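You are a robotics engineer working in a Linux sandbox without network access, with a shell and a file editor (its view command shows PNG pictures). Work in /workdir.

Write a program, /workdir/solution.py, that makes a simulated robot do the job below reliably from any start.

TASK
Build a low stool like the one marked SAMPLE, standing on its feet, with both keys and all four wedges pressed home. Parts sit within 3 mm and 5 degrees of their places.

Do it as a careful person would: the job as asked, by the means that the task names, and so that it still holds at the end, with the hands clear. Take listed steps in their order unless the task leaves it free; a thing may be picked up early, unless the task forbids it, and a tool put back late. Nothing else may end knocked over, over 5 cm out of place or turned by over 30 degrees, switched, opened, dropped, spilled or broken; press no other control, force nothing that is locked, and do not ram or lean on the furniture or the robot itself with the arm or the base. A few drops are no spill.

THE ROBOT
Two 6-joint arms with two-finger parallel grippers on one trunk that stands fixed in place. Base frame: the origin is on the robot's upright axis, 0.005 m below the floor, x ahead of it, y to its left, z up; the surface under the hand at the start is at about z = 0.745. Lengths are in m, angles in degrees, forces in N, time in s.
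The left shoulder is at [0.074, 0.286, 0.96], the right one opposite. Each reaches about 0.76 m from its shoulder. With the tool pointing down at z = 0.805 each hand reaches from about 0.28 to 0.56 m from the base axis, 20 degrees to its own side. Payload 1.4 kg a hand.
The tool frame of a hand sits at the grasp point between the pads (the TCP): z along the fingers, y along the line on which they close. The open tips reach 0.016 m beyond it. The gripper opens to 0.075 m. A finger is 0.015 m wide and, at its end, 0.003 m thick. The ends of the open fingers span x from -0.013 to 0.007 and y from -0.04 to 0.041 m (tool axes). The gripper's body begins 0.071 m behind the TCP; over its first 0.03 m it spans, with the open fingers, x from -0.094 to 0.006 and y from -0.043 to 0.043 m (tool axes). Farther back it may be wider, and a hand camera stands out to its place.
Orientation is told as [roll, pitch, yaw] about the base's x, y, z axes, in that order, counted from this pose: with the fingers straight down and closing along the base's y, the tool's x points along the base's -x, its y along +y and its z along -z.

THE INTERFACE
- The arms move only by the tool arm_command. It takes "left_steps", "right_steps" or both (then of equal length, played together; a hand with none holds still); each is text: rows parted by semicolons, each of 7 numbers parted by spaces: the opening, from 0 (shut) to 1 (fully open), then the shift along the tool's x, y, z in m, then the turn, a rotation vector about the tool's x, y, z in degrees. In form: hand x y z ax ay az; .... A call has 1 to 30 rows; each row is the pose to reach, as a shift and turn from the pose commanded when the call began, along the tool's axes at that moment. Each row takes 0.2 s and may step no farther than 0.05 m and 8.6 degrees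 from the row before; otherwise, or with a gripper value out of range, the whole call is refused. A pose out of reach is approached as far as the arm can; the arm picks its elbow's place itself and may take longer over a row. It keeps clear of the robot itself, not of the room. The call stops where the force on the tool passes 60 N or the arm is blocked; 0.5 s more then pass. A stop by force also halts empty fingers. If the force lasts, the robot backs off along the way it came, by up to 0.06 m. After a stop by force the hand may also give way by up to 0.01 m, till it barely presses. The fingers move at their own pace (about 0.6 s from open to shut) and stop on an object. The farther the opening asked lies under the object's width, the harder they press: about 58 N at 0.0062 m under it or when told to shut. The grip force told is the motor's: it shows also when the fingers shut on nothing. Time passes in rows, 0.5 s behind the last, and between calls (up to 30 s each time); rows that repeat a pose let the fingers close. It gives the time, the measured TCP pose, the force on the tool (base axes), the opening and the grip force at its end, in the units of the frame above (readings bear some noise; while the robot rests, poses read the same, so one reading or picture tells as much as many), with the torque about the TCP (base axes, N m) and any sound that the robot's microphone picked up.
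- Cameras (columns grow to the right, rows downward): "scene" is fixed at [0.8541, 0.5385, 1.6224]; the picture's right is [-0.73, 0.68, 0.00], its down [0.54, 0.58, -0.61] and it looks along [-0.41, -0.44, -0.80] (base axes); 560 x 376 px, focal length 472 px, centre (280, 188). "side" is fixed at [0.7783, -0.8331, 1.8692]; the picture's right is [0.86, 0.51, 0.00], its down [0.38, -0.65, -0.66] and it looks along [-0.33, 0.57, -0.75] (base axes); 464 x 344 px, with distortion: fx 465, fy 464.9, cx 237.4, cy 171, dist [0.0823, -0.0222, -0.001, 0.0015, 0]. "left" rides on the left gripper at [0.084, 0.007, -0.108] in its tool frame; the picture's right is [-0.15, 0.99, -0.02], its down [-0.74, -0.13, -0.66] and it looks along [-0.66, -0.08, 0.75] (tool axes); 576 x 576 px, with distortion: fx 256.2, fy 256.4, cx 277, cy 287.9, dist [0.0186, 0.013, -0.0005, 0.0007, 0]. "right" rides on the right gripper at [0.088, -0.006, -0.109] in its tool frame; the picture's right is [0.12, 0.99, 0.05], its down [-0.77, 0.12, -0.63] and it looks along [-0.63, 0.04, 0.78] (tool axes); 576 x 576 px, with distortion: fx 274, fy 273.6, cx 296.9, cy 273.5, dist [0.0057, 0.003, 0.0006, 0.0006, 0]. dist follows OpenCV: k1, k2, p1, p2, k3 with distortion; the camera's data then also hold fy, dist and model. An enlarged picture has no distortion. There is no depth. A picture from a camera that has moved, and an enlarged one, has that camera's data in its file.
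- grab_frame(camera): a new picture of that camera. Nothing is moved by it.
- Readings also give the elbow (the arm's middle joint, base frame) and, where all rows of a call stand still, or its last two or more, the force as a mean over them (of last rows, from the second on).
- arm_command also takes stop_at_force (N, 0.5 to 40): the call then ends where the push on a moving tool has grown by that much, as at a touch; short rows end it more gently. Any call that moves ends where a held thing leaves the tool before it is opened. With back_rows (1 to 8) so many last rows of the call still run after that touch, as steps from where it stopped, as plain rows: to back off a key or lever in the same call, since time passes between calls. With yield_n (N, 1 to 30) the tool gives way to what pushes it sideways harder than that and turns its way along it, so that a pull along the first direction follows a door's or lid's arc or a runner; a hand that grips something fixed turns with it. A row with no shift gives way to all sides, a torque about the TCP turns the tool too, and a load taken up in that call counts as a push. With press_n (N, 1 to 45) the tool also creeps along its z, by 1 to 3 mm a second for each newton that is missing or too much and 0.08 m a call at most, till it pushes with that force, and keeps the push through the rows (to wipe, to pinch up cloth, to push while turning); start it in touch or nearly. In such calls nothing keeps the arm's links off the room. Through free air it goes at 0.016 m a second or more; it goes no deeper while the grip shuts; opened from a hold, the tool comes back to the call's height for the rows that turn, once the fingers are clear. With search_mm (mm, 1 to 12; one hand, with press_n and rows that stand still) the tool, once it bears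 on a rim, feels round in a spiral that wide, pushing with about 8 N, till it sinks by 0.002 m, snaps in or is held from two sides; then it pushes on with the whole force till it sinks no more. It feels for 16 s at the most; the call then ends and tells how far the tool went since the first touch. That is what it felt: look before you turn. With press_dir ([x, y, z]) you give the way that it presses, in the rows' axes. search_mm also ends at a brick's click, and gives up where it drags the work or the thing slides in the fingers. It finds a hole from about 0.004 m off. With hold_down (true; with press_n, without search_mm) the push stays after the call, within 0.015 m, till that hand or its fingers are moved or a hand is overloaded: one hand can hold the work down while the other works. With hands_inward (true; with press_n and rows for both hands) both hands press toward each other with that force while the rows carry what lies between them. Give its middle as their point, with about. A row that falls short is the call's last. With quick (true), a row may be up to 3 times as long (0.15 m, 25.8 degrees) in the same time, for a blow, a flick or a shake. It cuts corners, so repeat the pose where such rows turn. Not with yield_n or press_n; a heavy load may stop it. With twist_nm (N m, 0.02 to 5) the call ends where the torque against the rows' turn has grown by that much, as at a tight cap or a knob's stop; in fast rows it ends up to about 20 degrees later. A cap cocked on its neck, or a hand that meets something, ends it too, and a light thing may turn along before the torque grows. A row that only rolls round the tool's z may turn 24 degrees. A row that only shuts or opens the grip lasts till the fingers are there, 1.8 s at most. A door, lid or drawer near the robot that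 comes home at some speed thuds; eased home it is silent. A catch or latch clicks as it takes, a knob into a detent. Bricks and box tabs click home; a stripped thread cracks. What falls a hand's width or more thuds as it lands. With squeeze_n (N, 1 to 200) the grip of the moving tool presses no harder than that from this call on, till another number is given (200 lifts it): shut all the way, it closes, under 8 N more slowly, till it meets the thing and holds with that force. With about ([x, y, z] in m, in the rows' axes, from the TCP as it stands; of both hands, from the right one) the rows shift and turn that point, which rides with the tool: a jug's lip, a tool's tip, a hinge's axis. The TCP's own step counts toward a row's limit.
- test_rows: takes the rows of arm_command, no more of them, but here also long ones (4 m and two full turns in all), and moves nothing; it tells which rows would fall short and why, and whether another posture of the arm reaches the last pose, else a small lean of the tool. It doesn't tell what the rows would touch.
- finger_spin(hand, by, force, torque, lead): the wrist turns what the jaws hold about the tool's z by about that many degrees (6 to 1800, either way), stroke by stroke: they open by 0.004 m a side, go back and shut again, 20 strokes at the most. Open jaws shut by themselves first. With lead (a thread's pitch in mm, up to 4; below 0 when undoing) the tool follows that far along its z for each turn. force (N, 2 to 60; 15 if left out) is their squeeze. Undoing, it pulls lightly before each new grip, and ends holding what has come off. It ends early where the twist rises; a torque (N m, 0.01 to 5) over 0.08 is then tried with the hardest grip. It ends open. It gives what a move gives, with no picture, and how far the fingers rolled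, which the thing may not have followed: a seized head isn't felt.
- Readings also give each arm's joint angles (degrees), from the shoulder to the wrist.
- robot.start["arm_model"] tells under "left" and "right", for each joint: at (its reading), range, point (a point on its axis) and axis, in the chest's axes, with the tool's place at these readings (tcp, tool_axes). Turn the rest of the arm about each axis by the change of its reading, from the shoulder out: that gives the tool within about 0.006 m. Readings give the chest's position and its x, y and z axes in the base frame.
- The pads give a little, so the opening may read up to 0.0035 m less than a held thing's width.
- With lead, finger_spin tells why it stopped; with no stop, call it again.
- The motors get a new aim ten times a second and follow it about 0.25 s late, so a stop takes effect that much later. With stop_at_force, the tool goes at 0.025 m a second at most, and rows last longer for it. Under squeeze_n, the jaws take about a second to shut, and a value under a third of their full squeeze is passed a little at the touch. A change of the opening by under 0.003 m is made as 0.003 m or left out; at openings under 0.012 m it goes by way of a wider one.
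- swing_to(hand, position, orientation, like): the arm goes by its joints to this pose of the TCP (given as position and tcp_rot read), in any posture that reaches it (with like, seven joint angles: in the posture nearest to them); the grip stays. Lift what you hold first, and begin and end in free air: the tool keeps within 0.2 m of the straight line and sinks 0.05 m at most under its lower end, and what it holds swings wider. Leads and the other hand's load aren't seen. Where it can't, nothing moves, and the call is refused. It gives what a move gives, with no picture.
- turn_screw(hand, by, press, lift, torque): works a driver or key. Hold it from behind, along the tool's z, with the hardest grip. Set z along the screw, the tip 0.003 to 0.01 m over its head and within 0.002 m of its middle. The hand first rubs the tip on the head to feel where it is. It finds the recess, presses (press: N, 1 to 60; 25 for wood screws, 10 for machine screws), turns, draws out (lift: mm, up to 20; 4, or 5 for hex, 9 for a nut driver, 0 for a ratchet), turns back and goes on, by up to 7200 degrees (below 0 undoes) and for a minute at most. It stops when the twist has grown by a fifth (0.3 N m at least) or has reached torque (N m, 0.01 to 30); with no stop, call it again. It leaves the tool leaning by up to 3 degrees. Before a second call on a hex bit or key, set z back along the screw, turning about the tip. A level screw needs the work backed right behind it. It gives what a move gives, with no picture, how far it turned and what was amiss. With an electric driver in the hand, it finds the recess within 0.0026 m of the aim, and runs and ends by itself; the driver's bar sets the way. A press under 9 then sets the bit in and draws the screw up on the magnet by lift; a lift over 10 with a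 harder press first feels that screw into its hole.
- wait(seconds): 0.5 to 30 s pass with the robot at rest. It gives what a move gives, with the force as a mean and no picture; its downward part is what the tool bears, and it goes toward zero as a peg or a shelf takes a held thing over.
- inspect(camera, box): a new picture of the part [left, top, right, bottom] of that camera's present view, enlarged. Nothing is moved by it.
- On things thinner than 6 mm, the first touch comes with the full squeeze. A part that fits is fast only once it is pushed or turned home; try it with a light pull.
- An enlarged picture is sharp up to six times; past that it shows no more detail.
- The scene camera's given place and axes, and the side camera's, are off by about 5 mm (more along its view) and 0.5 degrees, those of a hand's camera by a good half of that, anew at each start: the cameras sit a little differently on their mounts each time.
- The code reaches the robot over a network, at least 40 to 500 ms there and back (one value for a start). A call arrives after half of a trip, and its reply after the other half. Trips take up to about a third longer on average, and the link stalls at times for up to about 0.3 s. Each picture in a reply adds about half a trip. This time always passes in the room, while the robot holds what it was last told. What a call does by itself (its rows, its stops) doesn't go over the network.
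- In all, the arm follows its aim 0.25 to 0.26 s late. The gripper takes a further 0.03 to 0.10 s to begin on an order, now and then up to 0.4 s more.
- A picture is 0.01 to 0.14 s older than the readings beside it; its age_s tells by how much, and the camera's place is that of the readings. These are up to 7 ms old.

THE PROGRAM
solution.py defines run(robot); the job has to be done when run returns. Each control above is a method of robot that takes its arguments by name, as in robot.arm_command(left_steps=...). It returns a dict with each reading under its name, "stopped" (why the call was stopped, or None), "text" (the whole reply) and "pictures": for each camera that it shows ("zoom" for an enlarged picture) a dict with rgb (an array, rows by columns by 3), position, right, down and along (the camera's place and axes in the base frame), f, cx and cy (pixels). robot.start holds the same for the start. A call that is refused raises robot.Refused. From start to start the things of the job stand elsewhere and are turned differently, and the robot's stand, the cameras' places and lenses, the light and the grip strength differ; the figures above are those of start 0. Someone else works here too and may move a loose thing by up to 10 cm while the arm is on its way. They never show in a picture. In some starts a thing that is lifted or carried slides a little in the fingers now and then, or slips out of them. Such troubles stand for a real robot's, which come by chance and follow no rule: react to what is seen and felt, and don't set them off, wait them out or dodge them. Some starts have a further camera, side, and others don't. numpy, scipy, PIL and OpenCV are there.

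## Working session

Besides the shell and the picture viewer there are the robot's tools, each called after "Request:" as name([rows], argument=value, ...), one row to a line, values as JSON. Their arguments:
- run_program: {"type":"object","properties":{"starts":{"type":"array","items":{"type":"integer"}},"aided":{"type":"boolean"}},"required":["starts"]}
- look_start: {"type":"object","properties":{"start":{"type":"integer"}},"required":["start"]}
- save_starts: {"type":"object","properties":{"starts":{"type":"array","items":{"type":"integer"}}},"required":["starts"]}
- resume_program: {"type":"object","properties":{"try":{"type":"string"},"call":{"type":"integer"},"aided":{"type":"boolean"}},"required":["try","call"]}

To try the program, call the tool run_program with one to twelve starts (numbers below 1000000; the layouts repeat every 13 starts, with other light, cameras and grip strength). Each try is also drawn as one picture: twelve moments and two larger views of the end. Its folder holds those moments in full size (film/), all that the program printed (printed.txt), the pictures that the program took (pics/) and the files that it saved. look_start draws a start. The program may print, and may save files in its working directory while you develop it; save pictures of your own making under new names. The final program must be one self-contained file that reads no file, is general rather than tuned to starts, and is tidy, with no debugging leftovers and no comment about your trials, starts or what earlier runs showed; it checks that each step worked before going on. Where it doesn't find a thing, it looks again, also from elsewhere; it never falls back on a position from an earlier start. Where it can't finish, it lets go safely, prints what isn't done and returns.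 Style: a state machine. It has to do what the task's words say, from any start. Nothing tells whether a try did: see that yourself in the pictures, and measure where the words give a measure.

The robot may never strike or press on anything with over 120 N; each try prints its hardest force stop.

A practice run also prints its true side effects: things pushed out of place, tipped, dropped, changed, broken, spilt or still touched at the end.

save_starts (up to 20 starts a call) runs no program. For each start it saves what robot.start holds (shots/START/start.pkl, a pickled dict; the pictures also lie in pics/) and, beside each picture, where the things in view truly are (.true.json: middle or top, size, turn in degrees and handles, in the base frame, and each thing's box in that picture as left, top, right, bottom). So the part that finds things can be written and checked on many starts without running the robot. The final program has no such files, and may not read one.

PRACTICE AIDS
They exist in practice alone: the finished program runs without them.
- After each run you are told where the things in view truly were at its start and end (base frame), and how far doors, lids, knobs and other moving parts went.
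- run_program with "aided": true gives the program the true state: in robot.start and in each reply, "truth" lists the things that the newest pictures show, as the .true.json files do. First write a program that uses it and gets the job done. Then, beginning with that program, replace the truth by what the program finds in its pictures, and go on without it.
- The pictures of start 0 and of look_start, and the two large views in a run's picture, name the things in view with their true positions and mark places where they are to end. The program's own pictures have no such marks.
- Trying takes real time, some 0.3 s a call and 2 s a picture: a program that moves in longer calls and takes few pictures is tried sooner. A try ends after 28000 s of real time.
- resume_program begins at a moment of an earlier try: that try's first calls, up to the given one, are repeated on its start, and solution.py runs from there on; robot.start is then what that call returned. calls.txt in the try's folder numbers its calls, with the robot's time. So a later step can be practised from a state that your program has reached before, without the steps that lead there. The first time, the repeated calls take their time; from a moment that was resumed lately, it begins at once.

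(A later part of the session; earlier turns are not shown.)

Request:
run_program(starts=[0,1,2,3,4,5,6,7,9,10,11,12], aided=true)

```text
start 0: the program ran to its end; ended at 1081 s after 822 calls; force stops 0; side effects: none; picture: runs/039_start0/film.png
truly, at the start (base frame, m): stool stretcher middle [0.498, -0.254, 0.767], turned 179.0 degrees; stool end middle [0.473, -0.36, 0.822], turned -96.0 degrees; stool foot middle [0.365, 0.092, 0.757], turned -157.0 degrees; seat board middle [0.44, -0.082, 0.754], turned 40.0 degrees; tusk key middle [0.341, -0.376, 0.78], turned -96.0 degrees; stool end middle [0.465, -0.439, 0.822], turned -96.0 degrees; stool foot middle [0.546, 0.133, 0.757], turned 173.0 degrees; seat board middle [0.358, 0.399, 0.754], turned 81.0 degrees; tusk key middle [0.334, -0.435, 0.78], turned -96.0 degrees; tenon wedge middle [0.291, -0.324, 0.771], turned -96.0 degrees; tenon wedge middle [0.286, -0.371, 0.771], turned -96.0 degrees; tenon wedge middle [0.281, -0.418, 0.771], turned -96.0 degrees; tenon wedge middle [0.276, -0.466, 0.771], turned -96.0 degrees
truly, at the end (base frame, m): stool stretcher middle [0.369, -0.089, 0.822], turned -90.0 degrees; stool end middle [0.37, 0.005, 0.824], turned -90.0 degrees; stool foot middle [0.37, 0.005, 0.757], turned -90.0 degrees; seat board middle [0.403, -0.089, 0.886], turned 90.0 degrees; tusk key middle [0.369, 0.021, 0.834], turned 90.0 degrees; stool end middle [0.37, -0.183, 0.824], turned -90.0 degrees; stool foot middle [0.37, -0.183, 0.757], turned -90.0 degrees; seat board middle [0.336, -0.089, 0.886], turned -90.0 degrees; tusk key middle [0.37, -0.199, 0.832], turned 91.0 degrees; tenon wedge middle [0.336, 0.005, 0.899], turned -91.0 degrees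; tenon wedge middle [0.403, 0.005, 0.899], turned -90.0 degrees; tenon wedge middle [0.336, -0.183, 0.899], turned -90.0 degrees; tenon wedge middle [0.404, -0.183, 0.899], turned -90.0 degrees
!! [75] stopped in row 5 (left hand): the held thing left the tool; the commanded pose is now the  ['clear_site', 'move', 'fetch'] ['foot']
!! lost foot [78]
!! found foot moved 1 turned 1 up [  0.   0. 100.] low -0 [88]
Done: the stool is built.

start 1: the program ran to its end; ended at 871 s after 695 calls; force stops 0; side effects: none; picture: runs/039_start1/film.png
truly, at the start (base frame, m): stool stretcher middle [0.504, -0.264, 0.759], turned -7.0 degrees; stool end middle [0.541, -0.368, 0.812], turned -95.0 degrees; stool foot middle [0.591, -0.017, 0.75], turned 129.0 degrees; seat board middle [0.538, 0.144, 0.747], turned 3.0 degrees; tusk key middle [0.407, -0.385, 0.772], turned -95.0 degrees; stool end middle [0.534, -0.443, 0.812], turned -95.0 degrees; stool foot middle [0.631, 0.421, 0.75], turned 98.0 degrees; seat board middle [0.588, 0.245, 0.747], turned 165.0 degrees; tusk key middle [0.402, -0.441, 0.772], turned -95.0 degrees; tenon wedge middle [0.36, -0.336, 0.763], turned -95.0 degrees; tenon wedge middle [0.356, -0.381, 0.763], turned -95.0 degrees; tenon wedge middle [0.351, -0.426, 0.763], turned -95.0 degrees; tenon wedge middle [0.347, -0.471, 0.763], turned -95.0 degrees
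truly, at the end (base frame, m): stool stretcher middle [0.43, -0.151, 0.811], turned 90.0 degrees; stool end middle [0.43, -0.061, 0.814], turned -89.0 degrees; stool foot middle [0.43, -0.06, 0.75], turned 91.0 degrees; seat board middle [0.398, -0.151, 0.873], turned -90.0 degrees; tusk key middle [0.43, -0.045, 0.822], turned 91.0 degrees; stool end middle [0.431, -0.24, 0.814], turned 90.0 degrees; stool foot middle [0.432, -0.24, 0.75], turned 91.0 degrees; seat board middle [0.463, -0.151, 0.873], turned 91.0 degrees; tusk key middle [0.431, -0.256, 0.824], turned -90.0 degrees; tenon wedge middle [0.398, -0.062, 0.886], turned -89.0 degrees; tenon wedge middle [0.462, -0.061, 0.886], turned -89.0 degrees; tenon wedge middle [0.399, -0.241, 0.886], turned -90.0 degrees; tenon wedge middle [0.463, -0.24, 0.886], turned -89.0 degrees
Done: the stool is built.

start 2: the program ran to its end; ended at 669 s after 502 calls; force stops 0; side effects: none; picture: runs/039_start2/film.png
truly, at the start (base frame, m): stool stretcher middle [0.605, 0.14, 0.758], turned -99.0 degrees; stool end middle [0.622, -0.1, 0.81], turned -83.0 degrees; stool foot middle [0.477, 0.062, 0.748], turned 9.0 degrees; seat board middle [0.53, 0.407, 0.746], turned 35.0 degrees; tusk key middle [0.495, -0.144, 0.771], turned -83.0 degrees; stool end middle [0.631, -0.173, 0.81], turned -83.0 degrees; stool foot middle [0.385, 0.656, 0.748], turned -111.0 degrees; seat board middle [0.493, 0.553, 0.746], turned 12.0 degrees; tusk key middle [0.501, -0.2, 0.771], turned -83.0 degrees; tenon wedge middle [0.439, -0.107, 0.761], turned -83.0 degrees; tenon wedge middle [0.444, -0.152, 0.761], turned -83.0 degrees; tenon wedge middle [0.449, -0.196, 0.761], turned -83.0 degrees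; tenon wedge middle [0.455, -0.24, 0.761], turned -83.0 degrees
truly, at the end (base frame, m): stool stretcher middle [0.44, 0.063, 0.809], turned 101.0 degrees; stool end middle [0.423, 0.149, 0.811], turned -79.0 degrees; stool foot middle [0.423, 0.15, 0.748], turned 101.0 degrees; seat board middle [0.53, 0.407, 0.746], turned 35.0 degrees; tusk key middle [0.42, 0.165, 0.824], turned -79.0 degrees; stool end middle [0.457, -0.025, 0.811], turned -80.0 degrees; stool foot middle [0.457, -0.025, 0.748], turned -80.0 degrees; seat board middle [0.493, 0.553, 0.746], turned 12.0 degrees; tusk key middle [0.501, -0.2, 0.771], turned -83.0 degrees; tenon wedge middle [0.439, -0.107, 0.761], turned -83.0 degrees; tenon wedge middle [0.444, -0.152, 0.761], turned -83.0 degrees; tenon wedge middle [0.449, -0.196, 0.761], turned -83.0 degrees; tenon wedge middle [0.455, -0.24, 0.761], turned -83.0 degrees
!! [409] the key doesn't go home ['drive_pin'] []
!! [418] the key doesn't go home ['drive_pin'] []
!! [427] the key doesn't go home ['drive_pin'] []
!! [436] the key doesn't go home ['drive_pin'] []
!! [445] the key doesn't go home ['drive_pin'] []
!! [454] the key doesn't go home ['drive_pin'] []
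!! [463] the key doesn't go home ['drive_pin'] []
!! [472] the key doesn't go home ['drive_pin'] []
!! [481] the key doesn't go home ['drive_pin'] []
!! [490] the key doesn't go home ['drive_pin'] []
Not done: a key isn't in its place; a board isn't in its place; a board isn't in its place; a wedge isn't in its place; a wedge isn't in its place; a wedge isn't in its place; a wedge isn't in its place; a key isn't pressed home.

start 3: the program ran to its end; ended at 982 s after 791 calls; force stops 0; side effects: none; picture: runs/039_start3/film.png
truly, at the start (base frame, m): stool stretcher middle [0.446, 0.048, 0.755], turned -151.0 degrees; stool end middle [0.485, -0.203, 0.808], turned -94.0 degrees; stool foot middle [0.546, 0.198, 0.745], turned -137.0 degrees; seat board middle [0.441, 0.336, 0.743], turned -4.0 degrees; tusk key middle [0.352, -0.223, 0.768], turned -94.0 degrees; stool end middle [0.48, -0.279, 0.808], turned -94.0 degrees; stool foot middle [0.512, 0.515, 0.745], turned 66.0 degrees; seat board middle [0.441, 0.434, 0.743], turned 174.0 degrees; tusk key middle [0.349, -0.281, 0.768], turned -94.0 degrees; tenon wedge middle [0.303, -0.175, 0.759], turned -94.0 degrees; tenon wedge middle [0.3, -0.221, 0.759], turned -94.0 degrees; tenon wedge middle [0.297, -0.267, 0.759], turned -94.0 degrees; tenon wedge middle [0.294, -0.312, 0.759], turned -94.0 degrees
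truly, at the end (base frame, m): stool stretcher middle [0.352, 0.001, 0.808], turned -90.0 degrees; stool end middle [0.352, 0.092, 0.81], turned -90.0 degrees; stool foot middle [0.352, -0.09, 0.745], turned -90.0 degrees; seat board middle [0.319, 0.001, 0.87], turned -90.0 degrees; tusk key middle [0.352, 0.108, 0.819], turned -90.0 degrees; stool end middle [0.352, -0.09, 0.81], turned -91.0 degrees; stool foot middle [0.351, 0.092, 0.745], turned 90.0 degrees; seat board middle [0.384, 0.001, 0.87], turned 90.0 degrees; tusk key middle [0.351, -0.105, 0.819], turned -90.0 degrees; tenon wedge middle [0.319, 0.092, 0.883], turned -90.0 degrees; tenon wedge middle [0.384, 0.092, 0.883], turned -90.0 degrees; tenon wedge middle [0.319, -0.089, 0.883], turned -91.0 degrees; tenon wedge middle [0.384, -0.09, 0.883], turned -90.0 degrees
Done: the stool is built.

start 4: the program ran to its end; ended at 891 s after 633 calls; force stops 0; side effects: none; picture: runs/039_start4/film.png
truly, at the start (base frame, m): stool stretcher middle [0.63, 0.028, 0.763], turned -162.0 degrees; stool end middle [0.637, -0.086, 0.816], turned -77.0 degrees; stool foot middle [0.438, 0.346, 0.754], turned 0.0 degrees; seat board middle [0.516, 0.183, 0.751], turned 0.0 degrees; tusk key middle [0.516, -0.144, 0.777], turned -77.0 degrees; stool end middle [0.654, -0.16, 0.816], turned -77.0 degrees; stool foot middle [0.404, 0.596, 0.754], turned -36.0 degrees; seat board middle [0.438, 0.502, 0.751], turned 26.0 degrees; tusk key middle [0.528, -0.199, 0.777], turned -77.0 degrees; tenon wedge middle [0.455, -0.112, 0.767], turned -77.0 degrees; tenon wedge middle [0.465, -0.156, 0.767], turned -77.0 degrees; tenon wedge middle [0.475, -0.201, 0.767], turned -77.0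 degrees; tenon wedge middle [0.485, -0.245, 0.767], turned -77.0 degrees
truly, at the end (base frame, m): stool stretcher middle [0.63, 0.028, 0.763], turned -162.0 degrees; stool end middle [0.66, -0.274, 0.813], turned -77.0 degrees; stool foot middle [0.41, 0.222, 0.754], turned -80.0 degrees; seat board middle [0.55, 0.319, 0.751], turned -82.0 degrees; tusk key middle [0.516, -0.144, 0.777], turned -77.0 degrees; stool end middle [0.579, 0.123, 0.813], turned -44.0 degrees; stool foot middle [0.442, 0.047, 0.754], turned -80.0 degrees; seat board middle [0.438, 0.502, 0.751], turned 26.0 degrees; tusk key middle [0.528, -0.199, 0.777], turned -77.0 degrees; tenon wedge middle [0.455, -0.112, 0.767], turned -77.0 degrees; tenon wedge middle [0.465, -0.156, 0.767], turned -77.0 degrees; tenon wedge middle [0.475, -0.201, 0.767], turned -77.0 degrees; tenon wedge middle [0.485, -0.245, 0.767], turned -77.0 degrees
!! [56] stopped in row 5 (left hand): the held thing left the tool; the commanded pose is now the  ['clear_site', 'move', 'fetch'] ['foot']
!! lost foot [59]
!! found foot moved 5 turned 3 up [ -0.   0. 100.] low -0 [69]
!! [73] the foot isn't where it should be ['clear_site', 'move', 'fetch'] []
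!! lost foot [77]
!! found foot moved 89 turned 2 up [ -0.   0. 100.] low -0 [84]
!! [167] the end doesn't go into its foot ['set_end'] ['end']
!! [213] the end doesn't go into its foot ['set_end'] ['end']
!! [259] the end doesn't go into its foot ['set_end'] ['end']
!! lost end [284]
!! found end moved 2 turned 1 up [  0.   0. 100.] low 0 [309]
!! [356] the end doesn't go into its foot ['set_end'] ['end']
!! [402] the end doesn't go into its foot ['set_end'] ['end']
!! [448] the end doesn't go into its foot ['set_end'] ['end']
!! lost end [472]
!! found end moved 1 turned 2 up [ -0.  -0. 100.] low 0 [497]
!! [545] the end doesn't go into its foot ['set_end'] ['end']
!! [591] the end doesn't go into its foot ['set_end'] ['end']
!! lost end [632]
Not done: a end isn't in its place; a stretcher isn't in its place; a end isn't in its place; a key isn't in its place; a key isn't in its place; a board isn't in its place; a board isn't in its place; a wedge isn't in its place; a wedge isn't in its place; a wedge isn't in its place; a wedge isn't in its place; the end can't be found; the ends aren't home on the stretcher.

start 5: the program ran to its end; ended at 1119 s after 730 calls; force stops 0; side effects: none; picture: runs/039_start5/film.png
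truly, at the start (base frame, m): stool stretcher middle [0.44, -0.108, 0.757], turned -17.0 degrees; stool end middle [0.493, -0.332, 0.81], turned -97.0 degrees; stool foot middle [0.463, 0.048, 0.748], turned 77.0 degrees; seat board middle [0.459, 0.22, 0.745], turned -4.0 degrees; tusk key middle [0.359, -0.345, 0.77], turned -97.0 degrees; stool end middle [0.484, -0.406, 0.81], turned -97.0 degrees; stool foot middle [0.369, 0.403, 0.748], turned -16.0 degrees; seat board middle [0.542, 0.289, 0.745], turned -3.0 degrees; tusk key middle [0.352, -0.401, 0.77], turned -97.0 degrees; tenon wedge middle [0.313, -0.295, 0.761], turned -97.0 degrees; tenon wedge middle [0.307, -0.34, 0.761], turned -97.0 degrees; tenon wedge middle [0.302, -0.384, 0.761], turned -97.0 degrees; tenon wedge middle [0.297, -0.429, 0.761], turned -97.0 degrees
truly, at the end (base frame, m): stool stretcher middle [0.384, -0.089, 0.809], turned 93.0 degrees; stool end middle [0.379, 0.0, 0.812], turned -88.0 degrees; stool foot middle [0.379, 0.0, 0.748], turned 92.0 degrees; seat board middle [0.352, -0.091, 0.871], turned -87.0 degrees; tusk key middle [0.379, 0.016, 0.821], turned -88.0 degrees; stool end middle [0.388, -0.179, 0.812], turned 92.0 degrees; stool foot middle [0.388, -0.179, 0.748], turned -88.0 degrees; seat board middle [0.416, -0.088, 0.871], turned -87.0 degrees; tusk key middle [0.389, -0.195, 0.822], turned 93.0 degrees; tenon wedge middle [0.347, -0.001, 0.883], turned -88.0 degrees; tenon wedge middle [0.411, 0.001, 0.883], turned -88.0 degrees; tenon wedge middle [0.356, -0.18, 0.883], turned -88.0 degrees; tenon wedge middle [0.42, -0.178, 0.883], turned -87.0 degrees
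Done: the stool is built.

start 6: the program ran to its end; ended at 1004 s after 793 calls; force stops 0; side effects: none; picture: runs/039_start6/film.png
truly, at the start (base frame, m): stool stretcher middle [0.457, -0.335, 0.76], turned -17.0 degrees; stool end middle [0.434, -0.446, 0.814], turned -102.0 degrees; stool foot middle [0.495, -0.199, 0.75], turned 16.0 degrees; seat board middle [0.472, 0.014, 0.747], turned -7.0 degrees; tusk key middle [0.3, -0.449, 0.773], turned -102.0 degrees; stool end middle [0.419, -0.522, 0.814], turned -102.0 degrees; stool foot middle [0.532, 0.315, 0.75], turned 1.0 degrees; seat board middle [0.57, 0.122, 0.747], turned -11.0 degrees; tusk key middle [0.289, -0.505, 0.773], turned -102.0 degrees; tenon wedge middle [0.257, -0.393, 0.764], turned -102.0 degrees; tenon wedge middle [0.248, -0.439, 0.764], turned -102.0 degrees; tenon wedge middle [0.239, -0.484, 0.764], turned -102.0 degrees; tenon wedge middle [0.229, -0.53, 0.764], turned -102.0 degrees
truly, at the end (base frame, m): stool stretcher middle [0.371, -0.135, 0.814], turned 81.0 degrees; stool end middle [0.387, -0.044, 0.816], turned -99.0 degrees; stool foot middle [0.356, -0.225, 0.75], turned -100.0 degrees; seat board middle [0.404, -0.14, 0.877], turned 81.0 degrees; tusk key middle [0.389, -0.028, 0.824], turned 81.0 degrees; stool end middle [0.356, -0.225, 0.816], turned 81.0 degrees; stool foot middle [0.387, -0.044, 0.75], turned 80.0 degrees; seat board middle [0.339, -0.129, 0.877], turned -100.0 degrees; tusk key middle [0.354, -0.241, 0.823], turned -99.0 degrees; tenon wedge middle [0.354, -0.039, 0.889], turned 81.0 degrees; tenon wedge middle [0.419, -0.05, 0.889], turned 81.0 degrees; tenon wedge middle [0.324, -0.22, 0.889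], turned -100.0 degrees; tenon wedge middle [0.389, -0.23, 0.889], turned -99.0 degrees
Done: the stool is built.

start 7: the program ran to its end; ended at 678 s after 539 calls; force stops 0; side effects: none; picture: runs/039_start7/film.png
truly, at the start (base frame, m): stool stretcher middle [0.419, -0.132, 0.768], turned -80.0 degrees; stool end middle [0.663, -0.306, 0.824], turned -75.0 degrees; stool foot middle [0.592, -0.036, 0.758], turned 42.0 degrees; seat board middle [0.455, 0.182, 0.755], turned 19.0 degrees; tusk key middle [0.544, -0.368, 0.782], turned -75.0 degrees; stool end middle [0.683, -0.382, 0.824], turned -75.0 degrees; stool foot middle [0.325, 0.428, 0.758], turned -53.0 degrees; seat board middle [0.477, 0.288, 0.755], turned 26.0 degrees; tusk key middle [0.56, -0.425, 0.782], turned -75.0 degrees; tenon wedge middle [0.48, -0.336, 0.772], turned -75.0 degrees; tenon wedge middle [0.492, -0.382, 0.772], turned -75.0 degrees; tenon wedge middle [0.504, -0.429, 0.772], turned -75.0 degrees; tenon wedge middle [0.516, -0.475, 0.772], turned -75.0 degrees
truly, at the end (base frame, m): stool stretcher middle [0.457, -0.087, 0.823], turned -71.0 degrees; stool end middle [0.426, 0.002, 0.826], turned -71.0 degrees; stool foot middle [0.487, -0.177, 0.758], turned 110.0 degrees; seat board middle [0.455, 0.182, 0.755], turned 19.0 degrees; tusk key middle [0.421, 0.018, 0.839], turned 109.0 degrees; stool end middle [0.488, -0.177, 0.826], turned -70.0 degrees; stool foot middle [0.426, 0.002, 0.758], turned -71.0 degrees; seat board middle [0.477, 0.288, 0.755], turned 26.0 degrees; tusk key middle [0.56, -0.425, 0.782], turned -75.0 degrees; tenon wedge middle [0.48, -0.336, 0.772], turned -75.0 degrees; tenon wedge middle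 [0.492, -0.382, 0.772], turned -75.0 degrees; tenon wedge middle [0.504, -0.429, 0.772], turned -75.0 degrees; tenon wedge middle [0.516, -0.475, 0.772], turned -75.0 degrees
!! [93] stopped in row 6 (right hand): the held thing left the tool; the commanded pose is now the ['clear_site', 'move', 'fetch'] ['foot']
!! lost foot [98]
!! found foot moved 12 turned 6 up [ -0.  -0. 100.] low -0 [106]
!! [446] the key doesn't go home ['drive_pin'] []
!! [455] the key doesn't go home ['drive_pin'] []
!! [464] the key doesn't go home ['drive_pin'] []
!! [473] the key doesn't go home ['drive_pin'] []
!! [482] the key doesn't go home ['drive_pin'] []
!! [491] the key doesn't go home ['drive_pin'] []
!! [500] the key doesn't go home ['drive_pin'] []
!! [509] the key doesn't go home ['drive_pin'] []
!! [518] the key doesn't go home ['drive_pin'] []
!! [527] the key doesn't go home ['drive_pin'] []
Not done: a key isn't in its place; a board isn't in its place; a board isn't in its place; a wedge isn't in its place; a wedge isn't in its place; a wedge isn't in its place; a wedge isn't in its place; a key isn't pressed home.

start 9: the program ran to its end; ended at 1137 s after 797 calls; force stops 0; side effects: none; picture: runs/039_start9/film.png
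truly, at the start (base frame, m): stool stretcher middle [0.499, -0.057, 0.756], turned 94.0 degrees; stool end middle [0.617, -0.261, 0.808], turned -86.0 degrees; stool foot middle [0.632, 0.052, 0.746], turned -91.0 degrees; seat board middle [0.513, 0.24, 0.743], turned 12.0 degrees; tusk key middle [0.488, -0.298, 0.769], turned -86.0 degrees; stool end middle [0.622, -0.336, 0.808], turned -86.0 degrees; stool foot middle [0.519, 0.444, 0.746], turned -89.0 degrees; seat board middle [0.504, 0.338, 0.743], turned 0.0 degrees; tusk key middle [0.492, -0.355, 0.769], turned -86.0 degrees; tenon wedge middle [0.433, -0.258, 0.759], turned -86.0 degrees; tenon wedge middle [0.436, -0.303, 0.759], turned -86.0 degrees; tenon wedge middle [0.439, -0.348, 0.759], turned -86.0 degrees; tenon wedge middle [0.442, -0.393, 0.759], turned -86.0 degrees
truly, at the end (base frame, m): stool stretcher middle [0.445, -0.051, 0.808], turned 89.0 degrees; stool end middle [0.446, 0.038, 0.81], turned -91.0 degrees; stool foot middle [0.443, -0.141, 0.746], turned -90.0 degrees; seat board middle [0.477, -0.052, 0.869], turned -91.0 degrees; tusk key middle [0.446, 0.054, 0.818], turned 89.0 degrees; stool end middle [0.444, -0.141, 0.81], turned -90.0 degrees; stool foot middle [0.446, 0.038, 0.746], turned -91.0 degrees; seat board middle [0.413, -0.051, 0.869], turned -91.0 degrees; tusk key middle [0.444, -0.156, 0.819], turned 89.0 degrees; tenon wedge middle [0.414, 0.038, 0.882], turned -91.0 degrees; tenon wedge middle [0.478, 0.037, 0.882], turned -90.0 degrees; tenon wedge middle [0.412, -0.14, 0.882], turned -91.0 degrees; tenon wedge middle [0.476, -0.141, 0.882], turned -90.0 degrees
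!! [76] stopped in row 6 (left hand): the held thing left the tool; the commanded pose is now the  ['clear_site', 'move', 'fetch'] ['foot']
!! lost foot [79]
!! found foot moved 19 turned 8 up [  0.  -0. 100.] low -0 [89]
!! [292] the key isn't where it should be ['start_pin', 'watch'] ['key']
!! [309] the stretcher isn't where it should be ['start_pin', 'carry', 'examine'] ['key']
Done: the stool is built.

start 10: the program ran to its end; ended at 1258 s after 882 calls; force stops 0; side effects: none; picture: runs/039_start10/film.png
truly, at the start (base frame, m): stool stretcher middle [0.677, -0.047, 0.77], turned -178.0 degrees; stool end middle [0.603, -0.165, 0.822], turned -83.0 degrees; stool foot middle [0.488, 0.077, 0.76], turned 97.0 degrees; seat board middle [0.437, 0.258, 0.758], turned 31.0 degrees; tusk key middle [0.476, -0.21, 0.783], turned -83.0 degrees; stool end middle [0.612, -0.24, 0.822], turned -83.0 degrees; stool foot middle [0.543, 0.604, 0.76], turned 161.0 degrees; seat board middle [0.549, 0.447, 0.758], turned -156.0 degrees; tusk key middle [0.483, -0.266, 0.783], turned -83.0 degrees; tenon wedge middle [0.42, -0.172, 0.774], turned -83.0 degrees; tenon wedge middle [0.425, -0.217, 0.774], turned -83.0 degrees; tenon wedge middle [0.43, -0.262, 0.774], turned -83.0 degrees; tenon wedge middle [0.436, -0.306, 0.774], turned -83.0 degrees
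truly, at the end (base frame, m): stool stretcher middle [0.426, 0.007, 0.822], turned -81.0 degrees; stool end middle [0.411, 0.095, 0.824], turned -81.0 degrees; stool foot middle [0.411, 0.096, 0.76], turned 99.0 degrees; seat board middle [0.394, 0.002, 0.883], turned -81.0 degrees; tusk key middle [0.409, 0.111, 0.834], turned -81.0 degrees; stool end middle [0.44, -0.081, 0.824], turned -81.0 degrees; stool foot middle [0.44, -0.081, 0.76], turned 99.0 degrees; seat board middle [0.457, 0.012, 0.883], turned 99.0 degrees; tusk key middle [0.443, -0.096, 0.832], turned 99.0 degrees; tenon wedge middle [0.38, 0.09, 0.896], turned -81.0 degrees; tenon wedge middle [0.443, 0.1, 0.896], turned -80.0 degrees; tenon wedge middle [0.408, -0.086, 0.896], turned -81.0 degrees; tenon wedge middle [0.472, -0.076, 0.896], turned -81.0 degrees
!! [68] the foot isn't where it should be ['clear_site', 'move', 'fetch'] []
!! lost foot [72]
!! found foot moved 68 turned 1 up [  0.   0. 100.] low -0 [79]
Done: the stool is built.

start 11: the program ran to its end; ended at 1061 s after 857 calls; force stops 0; side effects: none; picture: runs/039_start11/film.png
truly, at the start (base frame, m): stool stretcher middle [0.477, -0.21, 0.766], turned 86.0 degrees; stool end middle [0.511, -0.432, 0.82], turned -99.0 degrees; stool foot middle [0.599, -0.16, 0.757], turned -30.0 degrees; seat board middle [0.527, 0.081, 0.754], turned -23.0 degrees; tusk key middle [0.377, -0.44, 0.78], turned -99.0 degrees; stool end middle [0.499, -0.508, 0.82], turned -99.0 degrees; stool foot middle [0.63, 0.293, 0.757], turned -147.0 degrees; seat board middle [0.537, 0.191, 0.754], turned -14.0 degrees; tusk key middle [0.368, -0.498, 0.78], turned -99.0 degrees; tenon wedge middle [0.331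, -0.387, 0.77], turned -99.0 degrees; tenon wedge middle [0.324, -0.433, 0.77], turned -99.0 degrees; tenon wedge middle [0.317, -0.479, 0.77], turned -99.0 degrees; tenon wedge middle [0.31, -0.525, 0.77], turned -99.0 degrees
truly, at the end (base frame, m): stool stretcher middle [0.4, -0.163, 0.82], turned 78.0 degrees; stool end middle [0.418, -0.073, 0.822], turned -102.0 degrees; stool foot middle [0.382, -0.253, 0.757], turned -102.0 degrees; seat board middle [0.432, -0.17, 0.883], turned -101.0 degrees; tusk key middle [0.421, -0.057, 0.832], turned 78.0 degrees; stool end middle [0.382, -0.253, 0.822], turned 78.0 degrees; stool foot middle [0.418, -0.073, 0.757], turned -102.0 degrees; seat board middle [0.367, -0.157, 0.883], turned -101.0 degrees; tusk key middle [0.378, -0.269, 0.832], turned 78.0 degrees; tenon wedge middle [0.386, -0.067, 0.896], turned -101.0 degrees; tenon wedge middle [0.45, -0.08, 0.896], turned -102.0 degrees; tenon wedge middle [0.35, -0.247, 0.896], turned -101.0 degrees; tenon wedge middle [0.414, -0.26, 0.896], turned -102.0 degrees
!! [52] the foot isn't where it should be ['clear_site', 'move', 'fetch'] []
!! lost foot [56]
!! found foot moved 64 turned 1 up [ -0.  -0. 100.] low -0 [63]
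!! [735] the wedge doesn't go into its hole ['start_pin'] ['wedge']
Done: the stool is built.

start 12: the program ran to its end; ended at 797 s after 490 calls; force stops 0; side effects: none; picture: runs/039_start12/film.png
truly, at the start (base frame, m): stool stretcher middle [0.467, -0.015, 0.752], turned -82.0 degrees; stool end middle [0.596, -0.25, 0.806], turned -93.0 degrees; stool foot middle [0.582, 0.079, 0.742], turned 60.0 degrees; seat board middle [0.536, 0.236, 0.739], turned -10.0 degrees; tusk key middle [0.464, -0.273, 0.765], turned -93.0 degrees; stool end middle [0.592, -0.328, 0.806], turned -93.0 degrees; stool foot middle [0.572, 0.483, 0.742], turned -81.0 degrees; seat board middle [0.549, 0.358, 0.739], turned -3.0 degrees; tusk key middle [0.461, -0.331, 0.765], turned -93.0 degrees; tenon wedge middle [0.413, -0.224, 0.756], turned -93.0 degrees; tenon wedge middle [0.411, -0.271, 0.756], turned -93.0 degrees; tenon wedge middle [0.408, -0.317, 0.756], turned -93.0 degrees; tenon wedge middle [0.406, -0.364, 0.756], turned -93.0 degrees
truly, at the end (base frame, m): stool stretcher middle [0.46, -0.041, 0.806], turned -93.0 degrees; stool end middle [0.464, 0.052, 0.808], turned -92.0 degrees; stool foot middle [0.456, -0.135, 0.742], turned 89.0 degrees; seat board middle [0.536, 0.236, 0.739], turned -10.0 degrees; tusk key middle [0.469, 0.069, 0.844], turned -93.0 degrees; stool end middle [0.456, -0.135, 0.808], turned -91.0 degrees; stool foot middle [0.464, 0.052, 0.742], turned -92.0 degrees; seat board middle [0.549, 0.358, 0.739], turned -3.0 degrees; tusk key middle [0.461, -0.331, 0.765], turned -93.0 degrees; tenon wedge middle [0.413, -0.224, 0.756], turned -93.0 degrees; tenon wedge middle [0.411, -0.271,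 0.756], turned -93.0 degrees; tenon wedge middle [0.408, -0.317, 0.756], turned -93.0 degrees; tenon wedge middle [0.406, -0.364, 0.756], turned -93.0 degrees
!! [404] the key doesn't go home ['drive_pin'] []
!! [412] the key doesn't go home ['drive_pin'] []
!! [420] the key doesn't go home ['drive_pin'] []
!! [428] the key doesn't go home ['drive_pin'] []
!! [436] the key doesn't go home ['drive_pin'] []
!! [444] the key doesn't go home ['drive_pin'] []
!! [452] the key doesn't go home ['drive_pin'] []
!! [461] the key doesn't go home ['drive_pin'] []
!! [469] the key doesn't go home ['drive_pin'] []
!! [478] the key doesn't go home ['drive_pin'] []
Not done: a key isn't in its place; a board isn't in its place; a board isn't in its place; a wedge isn't in its place; a wedge isn't in its place; a wedge isn't in its place; a wedge isn't in its place; a key isn't pressed home.
```

```bash
cd /workdir; for s in 2 7 12; do echo "=== $s"; awk '/STATE start_pin/{f=1} f{print} /Setback in drive/{if(f)exit}' runs/039_start$s/log.txt | grep -v "sink left" | cut -c1-190 | tail -32; done
```

```text
=== 2
   MOVED stretcher in stool 0.56->0.86/217 [0.2 0.5 1. ] [-0.2  0.7  0.1]
  look 82 [282] RLcs stretcher 0.86/225 e[-1.7 -0.3 -0.9] z51.0 t1 | key 0.74/49 e[-1.3 -0.   1.1] z82.0 t4  l:chi1/0.2mm r:chi2/1.3mm   low: 
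   seen [ 0.3 -0.1 -4.9] [-6.7 -5.8 -2.9]
  look 83 [293] RLRcs key 0.93/150 e[-1.3 -0.   0.6] z79.0 t5  l:chi0/0.3mm r:chi4/1.2mm   low: stretcher:0.54/207
   pin [-0.3 -0.3 22.8] [-0.2 -1.8 -1.2]
STATE next_step call 293 real 580 cpu 65 scale 0.928 floor 737.1
  look 84 [295] cs     low: 
STATE drive_pin call 295 real 582 cpu 66 scale 0.928 floor 737.1
 PLAN key left at [ 0.   4.6 66.1] close x tilt 8 to [418.6 168.4 793.1] -79
  look 85 [298] L key 0.86/14 e[-1.3  0.   0.7] z79.0 t5  l:chi1/0.5mm   low: 
   proud 22.8
  look 86 [313] LLRcs key 0.96/63 e[-1.5  0.3 -0.4] z57.0 t4  l:chi2/0.7mm r:chi2/0.4mm   low: 
   pin [ 0.2 -0.   0.9] [-0.8 -1.9 -1.2] error 1.3
   proud 0.9
  look 87 [328] LLRcs key 0.94/66 e[-1.6 -0.5 -0.4] z57.0 t4  l:chi0/0.2mm r:chi0/0.1mm   low: 
   pin [0.2 0.1 1. ] [-0.6 -1.6 -1.2] error 2.1
   proud 1.0
  look 88 [341] LLRcs key 0.94/66 e[-1.6 -0.5 -0.5] z57.0 t4  l:chi0/0.1mm r:chi0/0.1mm   low: 
   pin [0.2 0.3 0.9] [-0.5 -1.6 -1.3] error 0.5
   proud 0.9
  look 89 [356] LLRcs key 0.94/66 e[-1.6 -0.3  0.5] z57.0 t5  l:chi0/0.1mm r:chi0/0.1mm   low: 
   pin [0.5 0.4 1. ] [-0.3 -2.2 -1.3] error 1.9
   proud 1.0
  look 90 [374] LLRcs key 0.96/67 e[-1.6 -0.5  0.4] z57.0 t5  l:chi3/0.9mm r:chi0/0.1mm   low: 
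   pin [0.8 0.5 1. ] [-0.3 -2.7 -1. ] error -1.3
   proud 1.0
  look 91 [390] LLRcs key 0.95/66 e[-1.5  0.4  0.4] z57.0 t6  l:chi2/1.0mm r:chi0/0.1mm   low: 
   pin [1.3 0.6 1. ] [-0.2 -3.6 -0.8] error -0.2
   proud 1.0
  look 92 [409] LLRcs key 0.97/66 e[-1.4  0.   0.4] z57.0 t6  l:chi2/1.0mm r:chi0/0.1mm   low: 
   pin [1.7 0.6 1.1] [-0.2 -4.2 -0.6] error 0.1
Setback in drive_pin: the key doesn't go home
=== 7
   straight [-1.7  1.8 -9. ] [4.3 3.4 3.9]
  look 87 [302] RLRcs stretcher 0.95/263 e[-0.  -0.3  1.1] z55.0 t0 | key 0.70/33 e[-0.3  0.   0.9] z83.0 t3  l:chi0/0.1mm r:chi2/1.1mm   low: 
   seen [ 0.1  0.  -8.6] [3.8 2.2 2.9]
  look 88 [319] RRcs key 0.97/77 e[-0.7 -0.4  1.1] z76.0 t3  r:chi2/0.9mm   low: 
   pin [-1.4  0.2 17.8] [ 0.5  0.5 -0. ]
STATE next_step call 319 real 573 cpu 64 scale 0.992 floor 747.2
  look 89 [321] cs     low: wedge:0.42/5
STATE drive_pin call 321 real 575 cpu 64 scale 0.992 floor 747.2
 PLAN key left at [ 0.   3.6 70.7] close x tilt 16 to [418.5  20.1 804.5] -71
  look 90 [324] L key 0.90/15 e[-0.7 -0.4  1.1] z76.0 t3  l:chi2/1.1mm   low: 
   proud 17.8
  look 91 [342] LLRcs key 1.00/83 e[ 0.1 -0.4  0.5] z61.0 t4  l:chi1/0.4mm r:chi1/0.5mm   low: 
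   pin [-0.3  0.3  3.1] [ 0.2 -0.2 -0. ] error 1.7
   proud 3.1
  look 92 [364] LLRcs key 1.00/84 e[ 0.2 -0.4  0.5] z61.0 t4  l:chi1/0.6mm r:chi0/0.2mm   low: 
   pin [-0.3  0.3  3.1] [ 0.2 -0.2  0.1] error 1.7
   proud 3.1
  look 93 [381] LLRcs key 0.99/84 e[-0.6 -0.4  0.4] z61.0 t4  l:chi1/0.8mm r:chi0/0.2mm   low: 
   pin [-0.1  0.2  3.1] [ 0.1 -0.3  0.1] error 1.0
   proud 3.1
  look 94 [398] LLRcs key 0.98/84 e[-0.5 -0.2  0.4] z61.0 t5  l:chi0/0.3mm r:chi0/0.1mm   low: 
   pin [0.1 0.2 3. ] [ 0.1 -0.9  0.1] error 0.7
   proud 3.0
  look 95 [416] LLRcs key 0.97/84 e[-0.5 -0.1  0.4] z61.0 t5  l:chi3/0.9mm r:chi0/0.1mm   low: 
   pin [0.6 0.1 3. ] [-0.  -1.8  0.2] error -3.9
   proud 3.0
  look 96 [431] LLRcs key 1.00/84 e[-0.3 -0.2  0.2] z61.0 t6  l:chi2/0.4mm r:chi0/0.2mm   low: 
   pin [1.  0.  2.9] [-0.  -2.4  0.2] error -2.9
   proud 2.9
  look 97 [446] LLRcs key 0.67/83 e[-0.2 -0.3  1.2] z61.0 t7  l:chi1/0.5mm r:chi0/0.1mm   low: 
   pin [ 1.3 -0.1  2.9] [-0.1 -2.9  0.4] error -2.1
Setback in drive_pin: the key doesn't go home
=== 12
   MOVED stretcher in stool 0.31->0.86/245 [-0.   0.4 -0.8] [-1.   0.2 -0.7]
  look 80 [289] RLRcs stretcher 0.86/245 e[-0.7 -0.1 -0.5] z54.0 t0 | key 0.88/57 e[-0.3 -0.2 -0.6] z88.0 t4  l:chi4/0.7mm r:chi6/1.5mm   low: board:0.51/99
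   seen [-1.6 -0.1 -3.3] [-2.2 -1.5 -2.5]
  look 81 [300] RLRcs key 0.99/105 e[-0.9  0.1  0.1] z87.0 t3  l:chi2/0.6mm r:chi2/1.4mm   low: 
   pin [-2.4  0.3 27.8] [-2.3  0.8  2.5]
STATE next_step call 300 real 685 cpu 63 scale 0.969 floor 730.2
  look 82 [302] cs     low: 
STATE drive_pin call 302 real 686 cpu 64 scale 0.969 floor 730.2
 PLAN key left at [ 0.   3.6 69.3] close x tilt 16 to [467.3  71.  788.3] -92
  look 83 [305] L key 0.92/16 e[-0.9  0.1  0.2] z87.0 t3  l:chi1/0.6mm   low: 
   proud 27.9
  look 84 [316] LLRcs key 0.97/134 e[-0.9 -0.1 -0.4] z86.0 t5  l:chi1/0.7mm r:chi1/0.2mm   low: 
   pin [-2.   0.5 27.8] [-4.4  1.6  2.5] error 1.8
   proud 27.8
  look 85 [329] LLRcs key 0.96/129 e[-0.9 -0.1 -0.5] z86.0 t5  l:chi2/0.4mm r:chi0/0.1mm   low: 
   pin [-2.   0.3 28. ] [-4.6  1.8  2.3] error 2.2
   proud 28.0
  look 86 [344] LLRcs key 0.95/129 e[-1.   0.3 -0.1] z86.0 t5  l:chi1/0.4mm r:chi0/0.0mm   low: 
   pin [-1.6  0.2 27.5] [-4.9  2.4  2.2] error 1.6
   proud 27.5
  look 87 [358] LLRcs key 0.92/126 e[-0.8  0.4 -0.4] z84.0 t7  l:chi1/0.6mm r:chi0/0.1mm   low: 
   pin [-1.8  0.  26.4] [-7.1  2.6  1.2] error 0.2
   proud 26.4
  look 88 [373] LLRcs key 0.91/127 e[-0.6  0.4 -0.2] z84.0 t8  l:chi2/1.1mm r:chi0/0.0mm   low: 
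   pin [-1.9 -0.2 25.9] [-7.8  2.6  0.6] error -3.7
   proud 25.9
  look 89 [387] LLRcs key 0.93/128 e[-0.7  0.4 -0.4] z83.0 t7  l:chi1/0.7mm r:chi0/0.1mm   low: 
   pin [-1.8 -0.3 25.8] [-7.8  2.7  0.3] error -3.0
   proud 25.8
  look 90 [404] LLRcs key 0.93/129 e[-0.8  0.3  0.1] z83.0 t7  l:chi0/0.4mm r:chi0/0.0mm   low: 
   pin [-1.8 -0.4 25.3] [-7.3  2.7  0.2] error -2.6
Setback in drive_pin: the key doesn't go home
```

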